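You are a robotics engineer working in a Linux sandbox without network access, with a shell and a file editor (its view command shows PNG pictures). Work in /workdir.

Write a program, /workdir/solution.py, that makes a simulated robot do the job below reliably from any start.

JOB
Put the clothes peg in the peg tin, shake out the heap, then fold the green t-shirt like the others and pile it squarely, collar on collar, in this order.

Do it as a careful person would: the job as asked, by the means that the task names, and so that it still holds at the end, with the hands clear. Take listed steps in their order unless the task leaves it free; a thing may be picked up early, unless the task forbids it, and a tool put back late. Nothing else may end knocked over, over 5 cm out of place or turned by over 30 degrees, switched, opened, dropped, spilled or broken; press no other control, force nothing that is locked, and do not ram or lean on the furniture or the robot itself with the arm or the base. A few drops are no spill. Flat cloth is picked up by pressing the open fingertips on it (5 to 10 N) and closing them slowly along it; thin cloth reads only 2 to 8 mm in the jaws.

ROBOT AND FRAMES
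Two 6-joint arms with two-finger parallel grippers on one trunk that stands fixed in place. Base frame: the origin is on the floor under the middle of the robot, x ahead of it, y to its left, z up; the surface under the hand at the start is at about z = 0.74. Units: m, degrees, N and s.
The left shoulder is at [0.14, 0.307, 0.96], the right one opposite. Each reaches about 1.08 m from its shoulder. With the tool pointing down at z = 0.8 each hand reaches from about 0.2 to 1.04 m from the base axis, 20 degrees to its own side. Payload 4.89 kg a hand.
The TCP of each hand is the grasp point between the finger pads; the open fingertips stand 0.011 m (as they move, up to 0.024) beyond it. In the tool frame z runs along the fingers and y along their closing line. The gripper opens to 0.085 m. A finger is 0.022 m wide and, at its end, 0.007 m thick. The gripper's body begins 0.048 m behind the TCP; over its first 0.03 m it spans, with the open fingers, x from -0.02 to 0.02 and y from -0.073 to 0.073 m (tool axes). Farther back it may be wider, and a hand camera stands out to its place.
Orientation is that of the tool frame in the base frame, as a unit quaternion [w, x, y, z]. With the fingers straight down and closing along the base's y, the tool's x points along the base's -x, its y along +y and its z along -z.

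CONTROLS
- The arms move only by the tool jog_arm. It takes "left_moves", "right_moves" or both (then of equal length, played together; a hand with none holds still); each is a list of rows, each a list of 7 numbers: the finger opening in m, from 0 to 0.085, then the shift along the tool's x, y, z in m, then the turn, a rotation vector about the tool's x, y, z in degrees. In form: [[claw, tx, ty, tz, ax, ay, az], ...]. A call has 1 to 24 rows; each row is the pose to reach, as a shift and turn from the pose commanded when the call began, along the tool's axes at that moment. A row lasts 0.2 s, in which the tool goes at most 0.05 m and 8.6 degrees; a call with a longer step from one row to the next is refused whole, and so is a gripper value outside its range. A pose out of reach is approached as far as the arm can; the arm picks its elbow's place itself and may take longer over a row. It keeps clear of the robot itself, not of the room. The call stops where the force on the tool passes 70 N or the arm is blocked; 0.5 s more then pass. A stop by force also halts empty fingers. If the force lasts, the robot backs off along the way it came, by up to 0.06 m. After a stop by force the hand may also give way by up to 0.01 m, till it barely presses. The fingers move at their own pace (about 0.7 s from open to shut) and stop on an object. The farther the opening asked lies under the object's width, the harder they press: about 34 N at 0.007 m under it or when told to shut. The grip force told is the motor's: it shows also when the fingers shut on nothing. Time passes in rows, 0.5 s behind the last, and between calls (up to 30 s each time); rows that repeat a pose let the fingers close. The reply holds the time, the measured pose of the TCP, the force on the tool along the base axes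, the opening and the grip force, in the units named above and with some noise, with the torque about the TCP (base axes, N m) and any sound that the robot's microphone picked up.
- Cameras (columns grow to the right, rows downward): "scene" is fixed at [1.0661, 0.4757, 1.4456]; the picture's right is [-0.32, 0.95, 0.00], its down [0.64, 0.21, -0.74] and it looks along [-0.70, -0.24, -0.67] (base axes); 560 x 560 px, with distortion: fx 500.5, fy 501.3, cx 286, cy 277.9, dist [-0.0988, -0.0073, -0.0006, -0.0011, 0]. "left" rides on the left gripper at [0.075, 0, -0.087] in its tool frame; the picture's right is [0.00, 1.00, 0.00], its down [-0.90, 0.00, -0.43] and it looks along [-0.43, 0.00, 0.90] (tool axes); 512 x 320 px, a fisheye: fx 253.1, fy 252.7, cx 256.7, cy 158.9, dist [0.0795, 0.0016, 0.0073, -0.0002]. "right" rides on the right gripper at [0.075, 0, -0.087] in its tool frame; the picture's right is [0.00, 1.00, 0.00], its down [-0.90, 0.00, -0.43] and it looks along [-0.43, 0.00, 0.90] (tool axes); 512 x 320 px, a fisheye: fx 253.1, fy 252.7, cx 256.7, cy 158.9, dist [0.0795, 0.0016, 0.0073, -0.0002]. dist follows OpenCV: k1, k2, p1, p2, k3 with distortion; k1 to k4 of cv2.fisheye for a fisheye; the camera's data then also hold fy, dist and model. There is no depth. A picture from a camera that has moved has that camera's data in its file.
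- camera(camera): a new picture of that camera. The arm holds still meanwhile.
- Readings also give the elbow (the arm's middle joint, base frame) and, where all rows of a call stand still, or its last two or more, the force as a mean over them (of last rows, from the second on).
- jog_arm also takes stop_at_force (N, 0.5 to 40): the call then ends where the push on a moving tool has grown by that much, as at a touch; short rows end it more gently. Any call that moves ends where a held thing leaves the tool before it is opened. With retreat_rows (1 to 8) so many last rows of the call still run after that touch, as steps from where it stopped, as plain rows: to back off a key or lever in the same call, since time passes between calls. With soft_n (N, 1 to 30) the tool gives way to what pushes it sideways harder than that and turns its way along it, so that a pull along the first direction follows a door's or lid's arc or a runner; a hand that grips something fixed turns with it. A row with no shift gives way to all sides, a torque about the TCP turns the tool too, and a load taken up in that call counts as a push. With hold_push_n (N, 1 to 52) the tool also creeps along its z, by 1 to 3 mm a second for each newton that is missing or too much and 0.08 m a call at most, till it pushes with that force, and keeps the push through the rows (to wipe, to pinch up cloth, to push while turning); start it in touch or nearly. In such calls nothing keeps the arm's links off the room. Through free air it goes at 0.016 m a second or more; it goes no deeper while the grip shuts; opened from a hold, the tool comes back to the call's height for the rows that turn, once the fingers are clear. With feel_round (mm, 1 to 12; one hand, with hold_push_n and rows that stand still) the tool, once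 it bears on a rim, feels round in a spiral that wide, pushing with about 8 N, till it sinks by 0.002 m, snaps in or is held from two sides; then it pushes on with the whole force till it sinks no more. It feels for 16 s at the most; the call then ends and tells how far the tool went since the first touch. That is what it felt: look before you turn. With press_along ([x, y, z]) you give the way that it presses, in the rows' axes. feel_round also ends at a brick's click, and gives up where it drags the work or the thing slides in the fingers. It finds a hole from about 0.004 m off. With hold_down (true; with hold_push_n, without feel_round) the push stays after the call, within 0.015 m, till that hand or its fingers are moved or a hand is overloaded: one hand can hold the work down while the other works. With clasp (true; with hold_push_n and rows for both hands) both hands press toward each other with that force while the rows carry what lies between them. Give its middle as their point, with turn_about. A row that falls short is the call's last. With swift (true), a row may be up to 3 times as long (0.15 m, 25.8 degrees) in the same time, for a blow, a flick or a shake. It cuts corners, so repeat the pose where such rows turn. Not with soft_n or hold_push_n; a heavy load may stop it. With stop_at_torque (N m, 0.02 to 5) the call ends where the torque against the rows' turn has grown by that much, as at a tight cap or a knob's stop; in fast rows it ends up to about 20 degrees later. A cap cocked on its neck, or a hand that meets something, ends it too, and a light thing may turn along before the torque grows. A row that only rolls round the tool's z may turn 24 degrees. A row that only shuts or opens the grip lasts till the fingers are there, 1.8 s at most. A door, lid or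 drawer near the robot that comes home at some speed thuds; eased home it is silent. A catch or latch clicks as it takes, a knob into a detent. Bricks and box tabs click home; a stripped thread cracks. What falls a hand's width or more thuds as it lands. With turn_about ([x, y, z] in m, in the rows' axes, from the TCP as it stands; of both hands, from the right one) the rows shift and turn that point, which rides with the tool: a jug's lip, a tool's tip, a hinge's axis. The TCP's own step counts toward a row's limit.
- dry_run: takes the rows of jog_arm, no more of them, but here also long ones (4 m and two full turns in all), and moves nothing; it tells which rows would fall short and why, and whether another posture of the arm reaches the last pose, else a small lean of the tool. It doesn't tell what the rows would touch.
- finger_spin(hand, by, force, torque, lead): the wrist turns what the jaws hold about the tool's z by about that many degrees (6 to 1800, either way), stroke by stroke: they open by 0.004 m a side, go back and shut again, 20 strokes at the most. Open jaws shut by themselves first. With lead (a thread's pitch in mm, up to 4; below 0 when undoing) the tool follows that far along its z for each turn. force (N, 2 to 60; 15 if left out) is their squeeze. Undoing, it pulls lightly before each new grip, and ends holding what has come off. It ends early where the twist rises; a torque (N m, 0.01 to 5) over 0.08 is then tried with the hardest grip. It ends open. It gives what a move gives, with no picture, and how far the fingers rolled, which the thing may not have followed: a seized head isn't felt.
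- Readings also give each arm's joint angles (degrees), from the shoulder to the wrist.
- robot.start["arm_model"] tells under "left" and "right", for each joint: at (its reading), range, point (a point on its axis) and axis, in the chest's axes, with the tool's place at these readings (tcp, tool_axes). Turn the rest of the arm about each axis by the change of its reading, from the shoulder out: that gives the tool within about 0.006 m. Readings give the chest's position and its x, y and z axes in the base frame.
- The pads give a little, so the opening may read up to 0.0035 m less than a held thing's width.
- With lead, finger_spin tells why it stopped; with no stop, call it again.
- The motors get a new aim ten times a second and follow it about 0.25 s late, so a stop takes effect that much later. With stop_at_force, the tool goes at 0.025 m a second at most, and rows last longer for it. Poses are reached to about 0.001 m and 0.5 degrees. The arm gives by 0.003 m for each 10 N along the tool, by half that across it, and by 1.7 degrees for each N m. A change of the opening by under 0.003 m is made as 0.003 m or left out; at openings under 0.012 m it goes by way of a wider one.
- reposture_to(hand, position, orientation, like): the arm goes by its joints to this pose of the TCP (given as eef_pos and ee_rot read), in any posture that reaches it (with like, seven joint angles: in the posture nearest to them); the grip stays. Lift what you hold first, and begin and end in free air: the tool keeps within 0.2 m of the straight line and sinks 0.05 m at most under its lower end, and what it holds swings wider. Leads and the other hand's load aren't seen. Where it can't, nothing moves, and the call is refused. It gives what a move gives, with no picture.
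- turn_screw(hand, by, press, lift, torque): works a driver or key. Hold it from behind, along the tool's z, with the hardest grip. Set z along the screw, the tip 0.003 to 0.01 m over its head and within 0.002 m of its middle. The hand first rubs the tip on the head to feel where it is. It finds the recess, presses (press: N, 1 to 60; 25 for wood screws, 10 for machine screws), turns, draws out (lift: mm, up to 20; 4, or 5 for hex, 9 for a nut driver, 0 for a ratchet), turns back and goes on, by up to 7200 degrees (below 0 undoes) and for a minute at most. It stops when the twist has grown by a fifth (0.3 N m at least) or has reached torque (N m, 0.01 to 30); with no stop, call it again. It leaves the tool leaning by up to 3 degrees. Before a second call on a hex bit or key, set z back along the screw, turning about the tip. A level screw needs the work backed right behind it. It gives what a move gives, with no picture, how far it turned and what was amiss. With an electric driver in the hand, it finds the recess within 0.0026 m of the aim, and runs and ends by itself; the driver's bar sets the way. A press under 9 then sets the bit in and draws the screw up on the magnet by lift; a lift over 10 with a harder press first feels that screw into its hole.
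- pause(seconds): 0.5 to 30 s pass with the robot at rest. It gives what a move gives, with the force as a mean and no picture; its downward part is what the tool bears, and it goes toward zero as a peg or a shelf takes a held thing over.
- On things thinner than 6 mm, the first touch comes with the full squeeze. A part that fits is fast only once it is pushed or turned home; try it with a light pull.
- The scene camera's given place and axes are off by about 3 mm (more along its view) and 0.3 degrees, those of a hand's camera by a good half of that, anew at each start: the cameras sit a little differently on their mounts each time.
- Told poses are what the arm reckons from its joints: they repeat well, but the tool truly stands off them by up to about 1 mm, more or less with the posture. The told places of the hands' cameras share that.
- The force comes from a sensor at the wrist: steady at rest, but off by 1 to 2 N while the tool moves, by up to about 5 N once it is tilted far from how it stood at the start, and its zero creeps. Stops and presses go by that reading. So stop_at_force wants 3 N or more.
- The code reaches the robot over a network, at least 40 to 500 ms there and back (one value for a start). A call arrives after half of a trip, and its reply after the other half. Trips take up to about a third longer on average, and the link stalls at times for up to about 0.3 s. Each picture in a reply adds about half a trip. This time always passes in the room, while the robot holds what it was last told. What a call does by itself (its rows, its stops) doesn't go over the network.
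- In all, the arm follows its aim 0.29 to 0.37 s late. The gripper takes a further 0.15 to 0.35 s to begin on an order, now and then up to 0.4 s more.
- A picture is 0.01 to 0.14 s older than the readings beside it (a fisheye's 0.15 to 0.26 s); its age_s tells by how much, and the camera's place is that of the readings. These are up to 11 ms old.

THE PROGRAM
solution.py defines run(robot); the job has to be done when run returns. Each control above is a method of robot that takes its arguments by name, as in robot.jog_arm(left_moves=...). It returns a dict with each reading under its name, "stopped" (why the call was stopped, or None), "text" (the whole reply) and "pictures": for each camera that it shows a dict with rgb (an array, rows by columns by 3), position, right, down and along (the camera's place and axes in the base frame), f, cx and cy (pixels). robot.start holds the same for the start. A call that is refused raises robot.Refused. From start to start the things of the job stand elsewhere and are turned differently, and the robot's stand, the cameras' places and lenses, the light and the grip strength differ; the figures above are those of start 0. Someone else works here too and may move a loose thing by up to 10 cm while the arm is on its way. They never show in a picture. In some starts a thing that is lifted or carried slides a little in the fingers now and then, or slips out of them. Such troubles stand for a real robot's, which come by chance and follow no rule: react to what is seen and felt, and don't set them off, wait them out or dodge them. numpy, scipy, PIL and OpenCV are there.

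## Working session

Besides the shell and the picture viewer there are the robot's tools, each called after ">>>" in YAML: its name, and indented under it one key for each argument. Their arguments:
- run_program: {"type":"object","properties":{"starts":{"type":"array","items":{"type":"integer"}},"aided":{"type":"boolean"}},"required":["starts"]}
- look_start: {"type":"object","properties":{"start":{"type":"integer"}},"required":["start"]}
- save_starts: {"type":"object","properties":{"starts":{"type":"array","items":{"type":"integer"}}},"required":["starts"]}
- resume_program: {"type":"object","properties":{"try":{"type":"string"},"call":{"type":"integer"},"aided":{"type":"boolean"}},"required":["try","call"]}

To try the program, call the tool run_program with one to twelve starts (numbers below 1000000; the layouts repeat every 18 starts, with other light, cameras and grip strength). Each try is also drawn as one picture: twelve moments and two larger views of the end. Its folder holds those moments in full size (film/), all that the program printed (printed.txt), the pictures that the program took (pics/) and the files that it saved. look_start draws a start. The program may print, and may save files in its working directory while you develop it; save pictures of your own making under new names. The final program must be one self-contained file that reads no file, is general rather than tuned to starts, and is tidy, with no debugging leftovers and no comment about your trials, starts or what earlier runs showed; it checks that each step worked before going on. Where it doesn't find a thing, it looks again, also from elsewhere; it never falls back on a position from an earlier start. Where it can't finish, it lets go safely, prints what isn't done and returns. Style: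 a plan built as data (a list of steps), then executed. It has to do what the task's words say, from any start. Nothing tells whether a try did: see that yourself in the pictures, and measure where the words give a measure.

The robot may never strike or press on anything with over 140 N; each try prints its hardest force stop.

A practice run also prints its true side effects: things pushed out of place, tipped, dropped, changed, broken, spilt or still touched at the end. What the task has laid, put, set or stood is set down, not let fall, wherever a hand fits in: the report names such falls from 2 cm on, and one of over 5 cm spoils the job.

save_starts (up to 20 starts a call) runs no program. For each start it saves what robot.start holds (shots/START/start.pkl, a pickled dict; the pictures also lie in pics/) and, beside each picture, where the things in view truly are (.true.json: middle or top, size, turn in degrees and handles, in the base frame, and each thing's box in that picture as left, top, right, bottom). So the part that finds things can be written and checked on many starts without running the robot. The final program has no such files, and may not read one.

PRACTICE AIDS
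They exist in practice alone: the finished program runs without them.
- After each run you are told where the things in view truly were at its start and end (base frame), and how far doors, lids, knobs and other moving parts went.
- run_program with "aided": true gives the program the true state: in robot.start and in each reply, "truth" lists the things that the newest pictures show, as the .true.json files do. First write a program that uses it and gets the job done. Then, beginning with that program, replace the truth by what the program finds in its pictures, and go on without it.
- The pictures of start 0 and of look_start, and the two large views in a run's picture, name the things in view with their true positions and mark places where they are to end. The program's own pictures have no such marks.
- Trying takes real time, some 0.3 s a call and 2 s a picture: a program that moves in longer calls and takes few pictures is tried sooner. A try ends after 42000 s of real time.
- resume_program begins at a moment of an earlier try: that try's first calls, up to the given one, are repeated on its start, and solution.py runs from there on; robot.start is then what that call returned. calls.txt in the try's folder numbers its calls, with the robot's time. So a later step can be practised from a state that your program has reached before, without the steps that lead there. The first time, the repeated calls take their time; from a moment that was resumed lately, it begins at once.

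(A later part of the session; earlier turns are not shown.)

View /workdir/dev/m0.png

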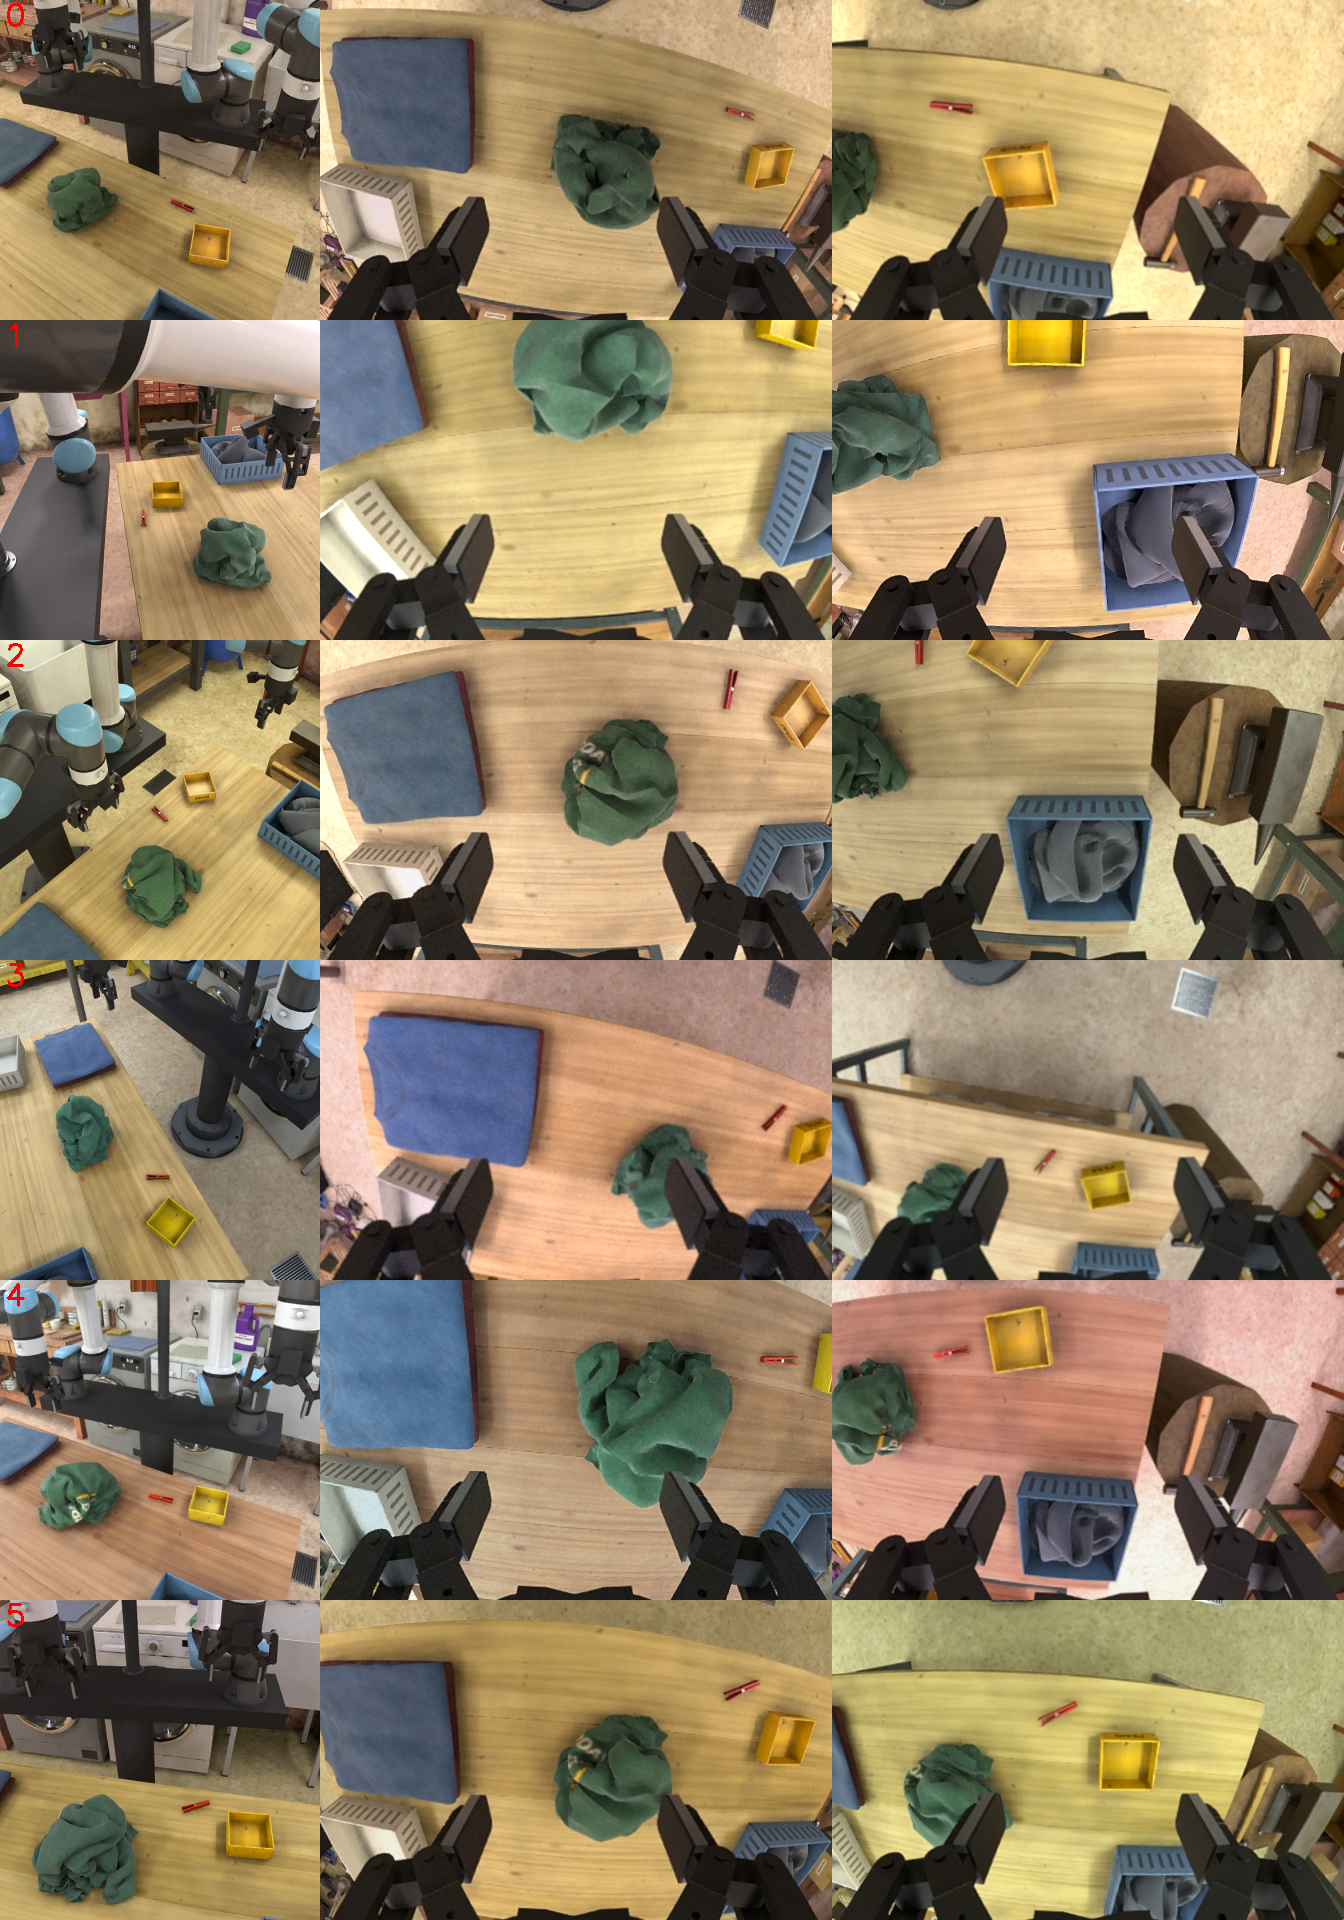

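View /workdir/dev/m1.png

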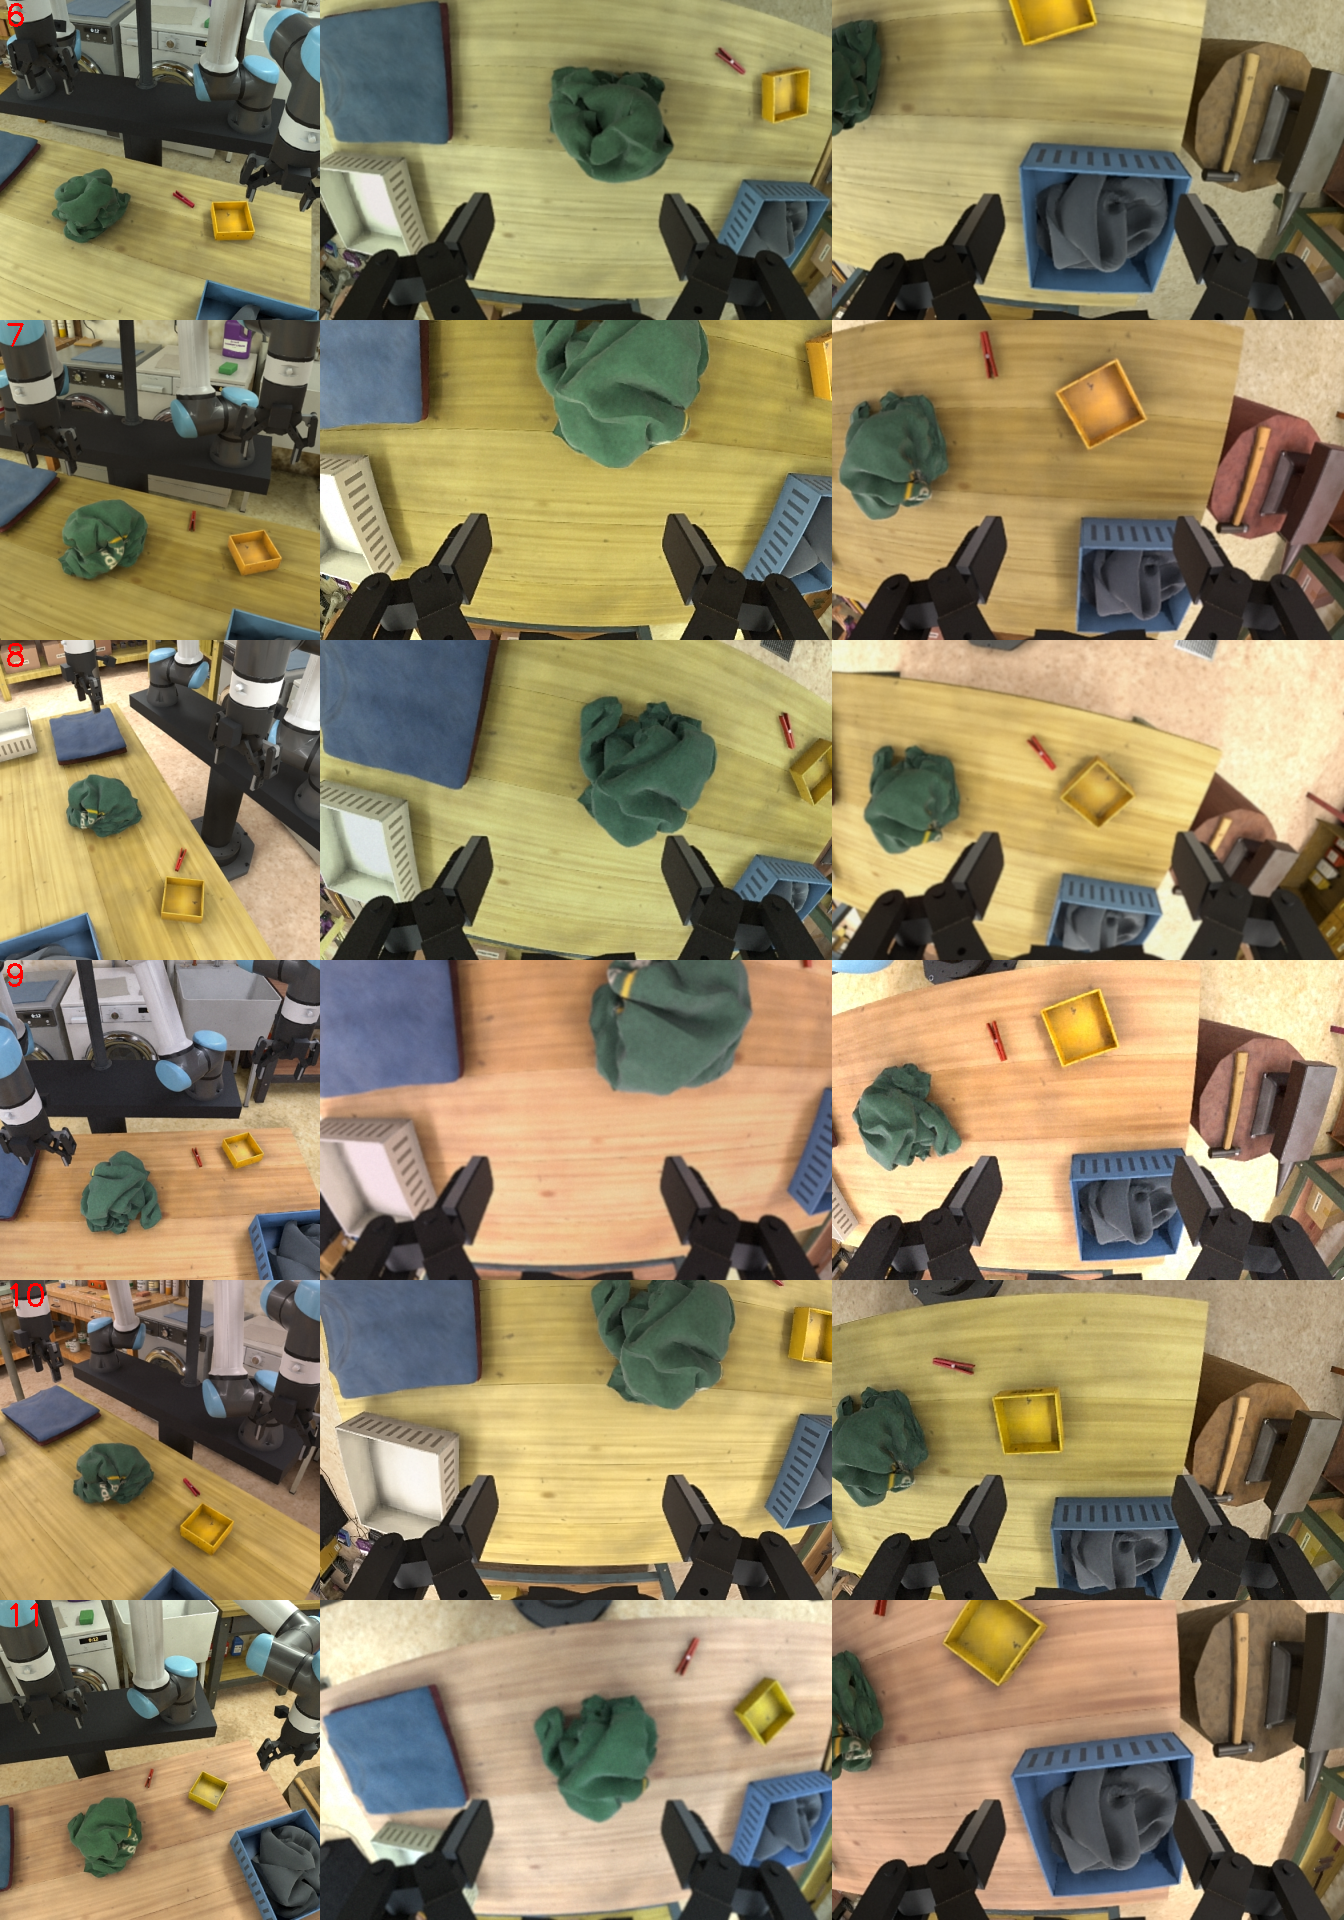

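View /workdir/dev/m2.png

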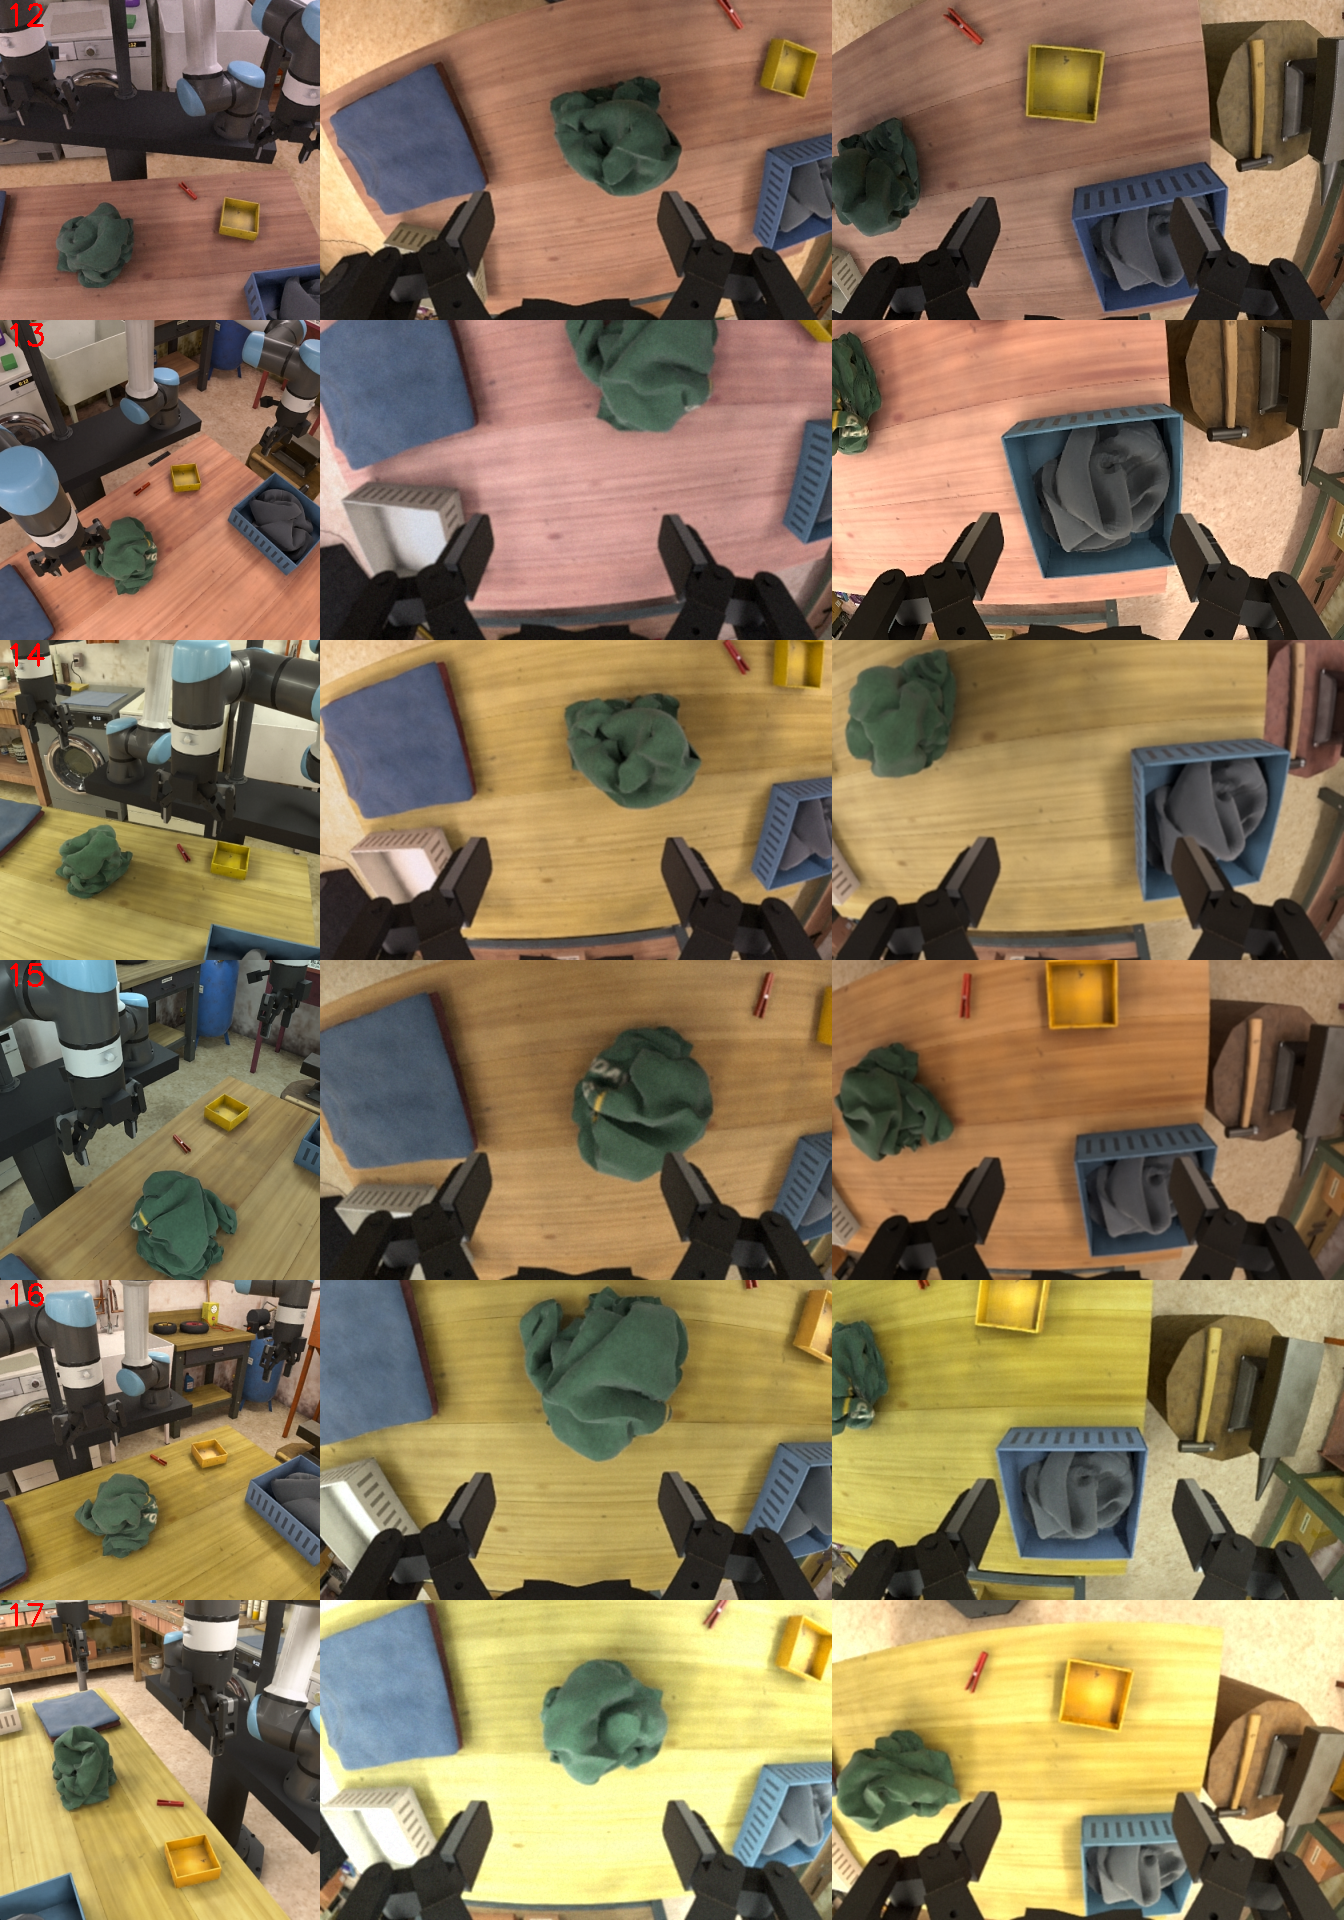

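```bash
cd /workdir && which gcc g++ cc clang tcc rustc go as ld; python3 - <<'E'
import pkgutil
print([m.name for m in pkgutil.iter_modules() if 'site-packages' in str(m.module_finder)])
E
cat shots/3/pics/000_scene.true.json; echo; cat shots/4/pics/000_right.true.json; lscpu | head -20
cat > dev/base.py <<'E'
import numpy as np
import cv2
from scipy import ndimage as ndi
from scipy.spatial.transform import Rotation as Rot, Slerp

HANDS = ("left", "right")
OPEN = 0.085
DOWN = Rot.from_quat([0, 1, 0, 0])


def down(yaw=0.0, pitch=0.0):
    """Tool pointing down, turned about the vertical; pitch > 0 swings the fingers ahead."""
    return Rot.from_euler("z", yaw, degrees=True) * Rot.from_euler("y", -pitch, degrees=True) * DOWN


class Arms:
    def __init__(self, robot):
        self.robot = robot
        self.claw = {h: min(OPEN, robot.start[h + "_finger_gap"]) if robot.start[h + "_grasp_force"] < 3 else 0.0 for h in HANDS}
        self.take(robot.start)

    def take(self, reply):
        self.last = reply
        self.pos = {h: np.array(reply[h + "_eef_pos"], float) for h in HANDS}
        self.rot = {h: Rot.from_quat(np.roll(reply[h + "_ee_rot"], -1)) for h in HANDS}
        return reply

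    def force(self, h):
        return np.array(self.last[h + "_ft_force"], float)

    def gap(self, h):
        return self.last[h + "_finger_gap"]

    def play(self, tracks, **options):
        n = max(len(t) for t in tracks.values())
        tracks = {h: list(t) + [t[-1]] * (n - len(t)) for h, t in tracks.items()}
        parts = -(-n // 24)
        size = -(-n // parts)
        for k in range(0, n, size):
            args = {}
            for h, t in tracks.items():
                inv = self.rot[h].inv()
                args[h + "_moves"] = [[float(np.clip(c, 0, OPEN))] + inv.apply(p - self.pos[h]).tolist()
                                      + (inv * r).as_rotvec(degrees=True).tolist() for p, r, c in t[k:k + size]]
                self.claw[h] = args[h + "_moves"][-1][0]
            reply = self.take(self.robot.jog_arm(**args, **options))
            if reply["stopped"]:
                break
        return reply

    def move(self, *legs, step=0.045, turn=8.0, **options):
        """Each leg maps hands to (position, rotation, opening); None keeps a value."""
        hands = {h for leg in legs for h in leg if h in HANDS}
        now = {h: (self.pos[h], self.rot[h], self.claw[h]) for h in hands}
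        tracks = {h: [] for h in hands}
        for leg in legs:
            goal = {h: tuple(a if b is None else b for a, b in zip(now[h], leg.get(h, now[h]))) for h in hands}
            n = leg.get("rows", 1)
            for h in hands:
                n = max(n, np.ceil(np.linalg.norm(goal[h][0] - now[h][0]) / leg.get("step", step) - 1e-6),
                        np.ceil(np.degrees((now[h][1].inv() * goal[h][1]).magnitude()) / turn - 1e-6))
            for h in hands:
                (p0, r0, c0), (p1, r1, c1) = now[h], goal[h]
                p1 = np.array(p1, float)
                v = (r0.inv() * r1).as_rotvec()
                for s in np.arange(1, n + 1) / n:
                    tracks[h].append((p0 + s * (p1 - p0), r0 * Rot.from_rotvec(s * v), c0 + s * (c1 - c0)))
                now[h] = (p1, r1, c1)
        return self.play(tracks, **options)
E
cat > dev/t1.py <<'E'

import time, pickle
def run(robot):
    A = Arms(robot)
    t0=time.time()
    def log(s): print(s, 'real',round(time.time()-t0,1),'sim',A.last['time_s'], A.last['stopped'], A.pos, flush=True)
    pics=[]
    def cam(c):
        r=robot.camera(camera=c); pics.append(r); log('cam'); return r
    A.move({'left':([0.55,0.3,1.3],down(0,-25),None),'right':([0.55,-0.3,1.3],down(0,-25),None)})
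    log('move'); print(A.last['text'], list(A.last['pictures']), A.last.keys())
    r=cam('left');cam('right')
    print(r['text'],r.keys())
    A.move({'right':([0.55,-0.42,0.95],down(0,-25),None)})
    log('move');cam('right')
    A.move({'right':([0.55,-0.55,0.85],down(0,-25),None)})
    log('move');cam('right')
    A.move({'right':([0.62,0.05,1.0],down(0,0),None)})
    log('move')
    A.move({'right':([0.62,0.05,0.85],down(0,0),None)})
    log('move'); print(A.last['text'])
    A.move({'right':(None,None,0),'rows':5})
    log('close'); print(A.last['text'])
    A.move({'right':([0.62,0.05,1.5],None,None)})
    log('lift'); print(A.last['text'])
    cam('scene');cam('right');cam('left')
    A.take(robot.pause(seconds=2)); log('pause'); print(A.last['text'])
    pickle.dump(pics,open('pics.pkl','wb'))
E
cat dev/base.py dev/t1.py > solution.py
```

```text
['OpenGL', 'PIL', 'absl', 'etils', 'fsspec', 'glfw', 'importlib_resources', 'mujoco', 'numpy', 'scipy', 'typing_extensions', 'zipp']
{"time_s": 0.0, "things": [{"name": "clothes peg", "centre": [0.687, 0.372, 0.738], "size": [0.074, 0.015, 0.012], "yaw": 142.0, "tilt": 0, "foot_top_z": [0.732, 0.744], "box": [256, 375, 296, 385]}, {"name": "peg tin", "top": [0.747, 0.513, 0.736], "size": [0.09, 0.09], "yaw": -77.0}, {"name": "green work t-shirt", "centre": [0.798, 0.104, 0.786], "corners": [[0.853, -0.001, 0.768], [0.889, 0.19, 0.733], [0.777, 0.214, 0.741], [0.729, 0.027, 0.801]], "top_z": 0.901, "own_corners": [[0.873, 0.054, 0.733], [0.837, 0.079, 0.733], [0.879, 0.133, 0.749], [0.882, 0.116, 0.733]], "lies_open": 0.1, "neck": [0.781, 0.115, 0.828], "box": [98, 236, 199, 371]}, {"name": "folded blue t-shirt", "centre": [0.627, -0.332, 0.761], "size": [0.286, 0.372, 0.02], "yaw": 171.0, "tilt": 0, "foot_top_z": [0.751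, 0.771], "box": [58, 109, 203, 220]}, {"name": "folded red t-shirt", "centre": [0.624, -0.339, 0.741], "size": [0.286, 0.372, 0.02], "yaw": 169.0, "tilt": 0, "foot_top_z": [0.728, 0.753], "box": [88, 118, 204, 225]}]}
{"time_s": 0.0, "things": [{"name": "clothes peg", "centre": [0.506, 0.237, 0.75], "size": [0.074, 0.015, 0.012], "yaw": -85.0, "tilt": 0, "foot_top_z": [0.744, 0.756], "box": [439, 70, 479, 88]}, {"name": "peg tin", "top": [0.491, 0.382, 0.748], "size": [0.09, 0.09], "yaw": -84.0}, {"name": "green work t-shirt", "centre": [0.609, 0.02, 0.784], "corners": [[0.72, -0.044, 0.746], [0.683, 0.093, 0.799], [0.511, 0.101, 0.756], [0.521, -0.091, 0.753]], "top_z": 0.869, "own_corners": [[0.498, 0.025, 0.746], [0.623, 0.047, 0.745], [0.507, -0.07, 0.747], [0.537, 0.095, 0.745]], "lies_open": 0.12, "neck": [0.722, -0.024, 0.747], "box": [256, 55, 413, 229]}, {"name": "peg tin", "centre": [0.491, 0.382, 0.764], "size": [0.1, 0.1, 0.04], "yaw": -84.0, "tilt": 0, "foot_top_z": [0.744, 0.784], "box": [483, 39, 559, 120]}, {"name": "folded blue t-shirt", "centre": [0.518, -0.422, 0.773], "size": [0.286, 0.372, 0.02], "yaw": 179.0, "tilt": 0, "foot_top_z": [0.764, 0.783], "box": [-44, -35, 169, 170]}, {"name": "folded red t-shirt", "centre": [0.518, -0.429, 0.753], "size": [0.286, 0.372, 0.02], "yaw": 177.0, "tilt": 0, "foot_top_z": [0.74, 0.766], "box": [-32, -36, 173, 164]}]}which: no gcc in (/usr/local/sbin:/usr/local/bin:/usr/sbin:/usr/bin:/sbin:/bin)
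which: no g++ in (/usr/local/sbin:/usr/local/bin:/usr/sbin:/usr/bin:/sbin:/bin)
which: no cc in (/usr/local/sbin:/usr/local/bin:/usr/sbin:/usr/bin:/sbin:/bin)
which: no clang in (/usr/local/sbin:/usr/local/bin:/usr/sbin:/usr/bin:/sbin:/bin)
which: no tcc in (/usr/local/sbin:/usr/local/bin:/usr/sbin:/usr/bin:/sbin:/bin)
which: no rustc in (/usr/local/sbin:/usr/local/bin:/usr/sbin:/usr/bin:/sbin:/bin)
which: no go in (/usr/local/sbin:/usr/local/bin:/usr/sbin:/usr/bin:/sbin:/bin)
which: no as in (/usr/local/sbin:/usr/local/bin:/usr/sbin:/usr/bin:/sbin:/bin)
which: no ld in (/usr/local/sbin:/usr/local/bin:/usr/sbin:/usr/bin:/sbin:/bin)
bash: lscpu: command not found
```

>>> run_program:
  starts: [0]
  aided: true

```text
start 0: the program ran to its end; ended at 32 s after 15 calls; force stops 0; side effects: work tee is still touched; picture: runs/002_start0/film.png
truly, at the start (base frame, m): clothes peg middle [0.515, 0.351, 0.746], turned -100.0 degrees; peg tin top [0.633, 0.462, 0.744], turned -83.0 degrees; green work t-shirt middle [0.624, 0.057, 0.795], its own corners (two of the hem, then the upper outer ends) [[0.548, 0.106, 0.742], [0.584, 0.081, 0.742], [0.543, 0.027, 0.758], [0.54, 0.044, 0.741]], the middle of its top edge [0.641, 0.046, 0.837], 10% lying open; peg tin middle [0.633, 0.462, 0.76], turned -83.0 degrees
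truly, at the end (base frame, m): clothes peg middle [0.515, 0.351, 0.746], turned -100.0 degrees; peg tin top [0.633, 0.462, 0.744], turned -83.0 degrees; green work t-shirt middle [0.633, 0.055, 0.994], its own corners (two of the hem, then the upper outer ends) [[0.547, 0.106, 0.742], [0.594, 0.063, 0.742], [0.613, 0.006, 0.939], [0.571, -0.001, 0.989]], the middle of its top edge [0.639, 0.05, 1.221], 8% lying open
29.4, 40.5, 0.0, 78.6, 119.2, 89.6, 29.3]
right_elbow: [0.297, -0.278, 1.283]
right joints allow a turn about the tool's z of: [140.0, -200.0]
chest position: [-0.0, 0.0, 0.9598]
chest axes: [[1.0, 0.0, 0.0], [0.0, 1.0, 0.0], [0.0, 0.0, 1.0]]
lift real 238.6 sim 27.1 None {'left': array([0.5504, 0.3001, 1.3   ]), 'right': array([0.6185, 0.0508, 1.2542])}
time_s: 27.1
left_eef_pos: [0.5504, 0.3001, 1.3]
left_ee_rot: [-0.216, -0.002, 0.976, 0.001]
left_ft_force: [-0.3, 1.7, -1.5]
left_moment: [-0.2, 0.07, 0.06]
left_finger_gap: 0.0853
left_grasp_force: 0.1
left_joint angles: [-1.3, 23.5, 0.0, 33.8, 32.3, 90.6, -1.0]
left_elbow: [0.2291, 0.417, 1.35]
right_eef_pos: [0.6185, 0.0508, 1.2542]
right_ee_rot: [0.0, -0.001, 1.0, 0.004]
right_ft_force: [-0.2, -0.6, -0.6]
right_moment: [0.09, 0.0, -0.01]
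right_finger_gap: 0.0076
right_grasp_force: 7.7
right_joint angles: [29.4, 48.5, 0.0, 1.1, 49.9, 89.6, 29.3]
right_elbow: [0.3339, -0.258, 1.2422]
right hand out of reach, approached as far as the arm can: row 10 (row 10: joint 3 at its end (1 is at the shoulder); short by 0.029 m and 0.0 degrees)
right joints allow a turn about the tool's z of: [140.0, -200.0]
chest position: [0.0001, 0.0, 0.9598]
chest axes: [[1.0, 0.0, -0.0001], [0.0, 1.0, 0.0], [0.0001, 0.0, 1.0]]
cam real 243.5 sim 27.1 None {'left': array([0.5504, 0.3001, 1.3   ]), 'right': array([0.6185, 0.0508, 1.2542])}
cam real 250.5 sim 27.1 None {'left': array([0.5504, 0.3001, 1.3   ]), 'right': array([0.6185, 0.0508, 1.2542])}
cam real 259.4 sim 27.1 None {'left': array([0.5504, 0.3001, 1.3   ]), 'right': array([0.6185, 0.0508, 1.2542])}
pause real 294.1 sim 31.5 None {'left': array([0.5503, 0.3   , 1.3   ]), 'right': array([0.6186, 0.0509, 1.2538])}
time_s: 31.5
left_eef_pos: [0.5503, 0.3, 1.3]
left_ee_rot: [-0.216, -0.001, 0.976, 0.001]
left_ft_force: [-0.3, 1.7, -1.5]
left_mean force: [-0.28, 1.76, -1.4]
left_moment: [-0.21, 0.07, 0.07]
left_finger_gap: 0.0853
left_grasp_force: 0.0
left_joint angles: [-1.3, 23.5, 0.0, 33.8, 32.3, 90.6, -1.0]
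left_elbow: [0.2291, 0.417, 1.35]
right_eef_pos: [0.6186, 0.0509, 1.2538]
right_ee_rot: [0.0, -0.001, 1.0, 0.004]
right_ft_force: [-0.2, -0.8, -0.8]
right_mean force: [-0.31, -0.72, -0.86]
right_moment: [0.12, 0.0, -0.01]
right_finger_gap: 0.0076
right_grasp_force: 7.5
right_joint angles: [29.4, 48.5, 0.0, 1.2, 49.9, 89.6, 29.3]
right_elbow: [0.3339, -0.258, 1.2422]
chest position: [-0.0, 0.0, 0.9598]
chest axes: [[1.0, 0.0, 0.0], [0.0, 1.0, 0.0], [0.0, 0.0, 1.0]]
```

```bash
cd /workdir; ls -R runs/002_start0; cat runs/002_start0/calls.txt | cut -c1-200; grep -E "real|dict_keys" runs/002_start0/printed.txt | cut -c1-700; python3 -c "import mujoco; print(mujoco.__version__)"
```

```text
runs/002_start0:
calls.txt
film
film.png
pics
pics.pkl
printed.txt
solution.py

runs/002_start0/film:
00_0s.png
01_0s.png
02_6s.png
03_6s.png
04_13s.png
05_13s.png
06_24s.png
07_24s.png
08_27s.png
09_27s.png
10_32s.png
11_32s.png

runs/002_start0/pics:
000_left.json
000_left.png
000_right.json
000_right.png
000_scene.json
000_scene.png
002_left.json
002_left.png
003_right.json
003_right.png
006_right.json
006_right.png
008_right.json
008_right.png
015_scene.json
015_scene.png
016_right.json
016_right.png
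017_left.json
017_left.png
1 2.7 s jog_arm
2 3.0 s camera
3 3.4 s camera
4 6.4 s jog_arm
5 6.7 s camera
6 8.8 s jog_arm
7 9.1 s camera
8 13.0 s jog_arm
9 14.8 s jog_arm
10 23.8 s jog_arm
11 27.1 s jog_arm
12 27.4 s camera
13 27.9 s camera
14 28.5 s camera
15 31.5 s pause
move real 2.3 sim 2.7 None {'left': array([0.5504, 0.3002, 1.3002]), 'right': array([ 0.5498, -0.3001,  1.3001])}
chest axes: [[1.0, -0.0002, -0.0001], [0.0002, 1.0, 0.0001], [0.0001, -0.0001, 1.0]] [] dict_keys(['stopped', 'text', 'time_s', 'left_eef_pos', 'left_ee_rot', 'left_ft_force', 'left_moment', 'left_finger_gap', 'left_grasp_force', 'left_joint angles', 'left_elbow', 'right_eef_pos', 'right_ee_rot', 'right_ft_force', 'right_moment', 'right_finger_gap', 'right_grasp_force', 'right_joint angles', 'right_elbow', "left joints allow a turn about the tool's z of", "right joints allow a turn about the tool's z of", 'chest position', 'chest axes', 'truth', 'pictures'])
cam real 3.5 sim 2.7 None {'left': array([0.5504, 0.3002, 1.3002]), 'right': array([ 0.5498, -0.3001,  1.3001])}
cam real 4.6 sim 2.7 None {'left': array([0.5504, 0.3002, 1.3002]), 'right': array([ 0.5498, -0.3001,  1.3001])}
taken dict_keys(['stopped', 'text', 'taken', 'truth', 'pictures'])
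move real 7.2 sim 6.4 None {'left': array([0.5505, 0.3   , 1.2999]), 'right': array([ 0.5507, -0.4201,  0.9501])}
cam real 8.4 sim 6.4 None {'left': array([0.5505, 0.3   , 1.2999]), 'right': array([ 0.5507, -0.4201,  0.9501])}
move real 10.1 sim 8.8 None {'left': array([0.5507, 0.2997, 1.2999]), 'right': array([ 0.5495, -0.5505,  0.8504])}
cam real 11.1 sim 8.8 None {'left': array([0.5507, 0.2997, 1.2999]), 'right': array([ 0.5495, -0.5505,  0.8504])}
move real 14.3 sim 13.0 None {'left': array([0.5504, 0.3004, 1.3   ]), 'right': array([0.62  , 0.0508, 0.9981])}
move real 25.6 sim 14.8 None {'left': array([0.5503, 0.3   , 1.3001]), 'right': array([0.6202, 0.0507, 0.8504])}
close real 189.0 sim 23.8 None {'left': array([0.5503, 0.3   , 1.3001]), 'right': array([0.6202, 0.0505, 0.8505])}
lift real 238.6 sim 27.1 None {'left': array([0.5504, 0.3001, 1.3   ]), 'right': array([0.6185, 0.0508, 1.2542])}
cam real 243.5 sim 27.1 None {'left': array([0.5504, 0.3001, 1.3   ]), 'right': array([0.6185, 0.0508, 1.2542])}
cam real 250.5 sim 27.1 None {'left': array([0.5504, 0.3001, 1.3   ]), 'right': array([0.6185, 0.0508, 1.2542])}
cam real 259.4 sim 27.1 None {'left': array([0.5504, 0.3001, 1.3   ]), 'right': array([0.6185, 0.0508, 1.2542])}
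pause real 294.1 sim 31.5 None {'left': array([0.5503, 0.3   , 1.3   ]), 'right': array([0.6186, 0.0509, 1.2538])}
3.10.0
```

View /workdir/runs/002_start0/film.png

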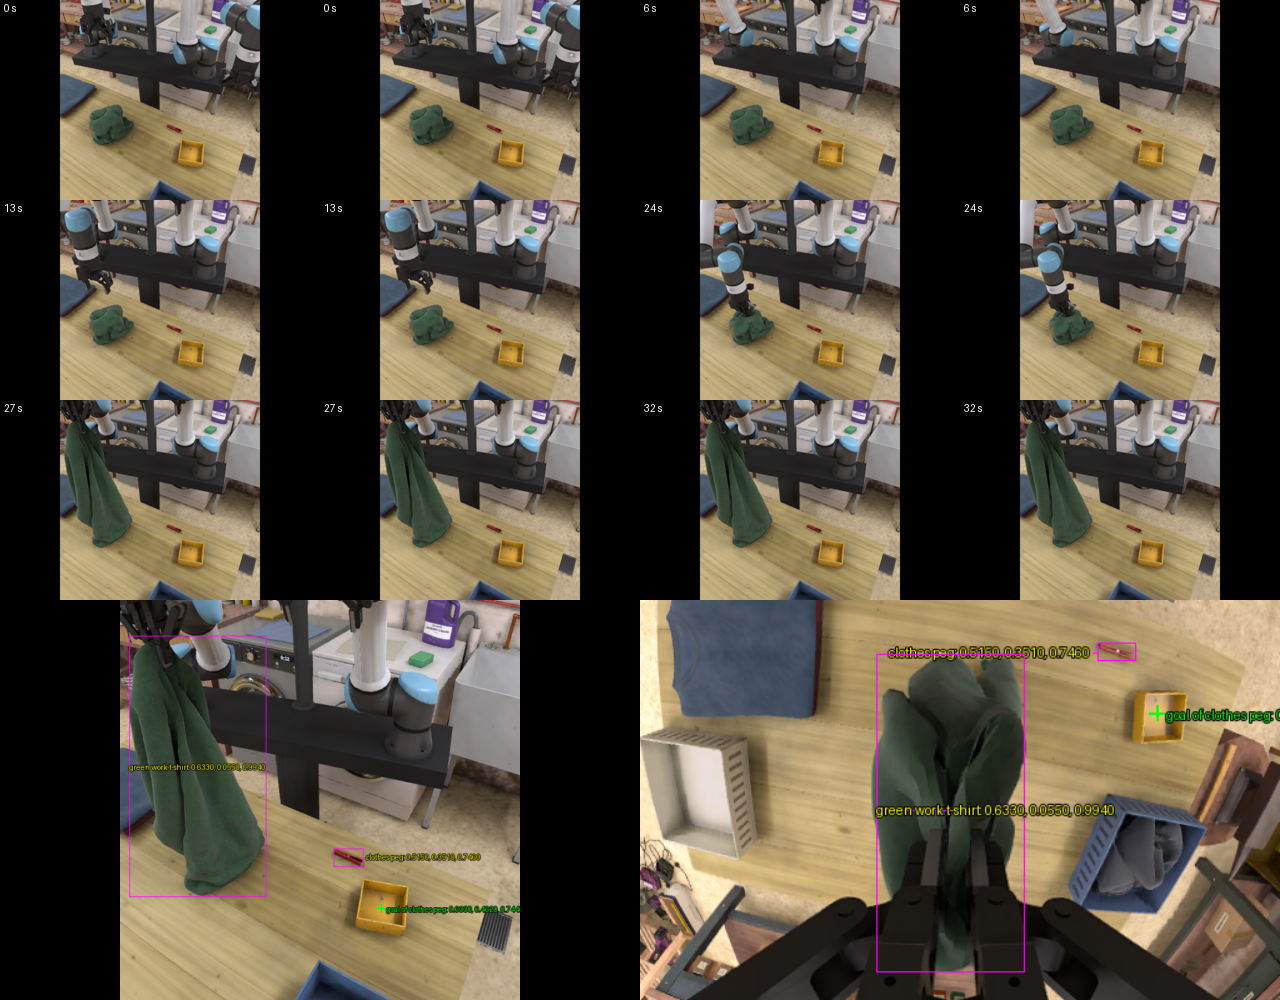

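```bash
cd /workdir && cat > dev/mont.py <<'E'
import sys,glob,cv2,numpy as np,os
def mont(files,out,cols=3,w=512,h=320):
    ims=[]
    for f in files:
        im=cv2.imread(f); s=min(w/im.shape[1],h/im.shape[0])
        im=cv2.resize(im,None,fx=s,fy=s,interpolation=cv2.INTER_AREA if s<1 else cv2.INTER_CUBIC)
        c=np.zeros((h,w,3),np.uint8); c[:im.shape[0],:im.shape[1]]=im[:h,:w]
        lab=f.replace('runs/','').replace('pics/','').replace('.png','').replace('.jpg','')
        cv2.putText(c,lab,(3,14),0,0.45,(0,0,0),3);cv2.putText(c,lab,(3,14),0,0.45,(255,255,255),1)
        ims.append(c)
    while len(ims)%cols: ims.append(np.zeros((h,w,3),np.uint8))
    cv2.imwrite(out,np.vstack([np.hstack(ims[i:i+cols]) for i in range(0,len(ims),cols)]))
if __name__=='__main__':
    mont(sys.argv[4:],'/workdir/dev/v.png',int(sys.argv[1]),int(sys.argv[2]),int(sys.argv[3]))
E
python3 dev/mont.py 2 768 480 runs/002_start0/pics/{002_left,003_right,006_right,008_right,016_right,017_left}.png
```

```text
(no output)
```

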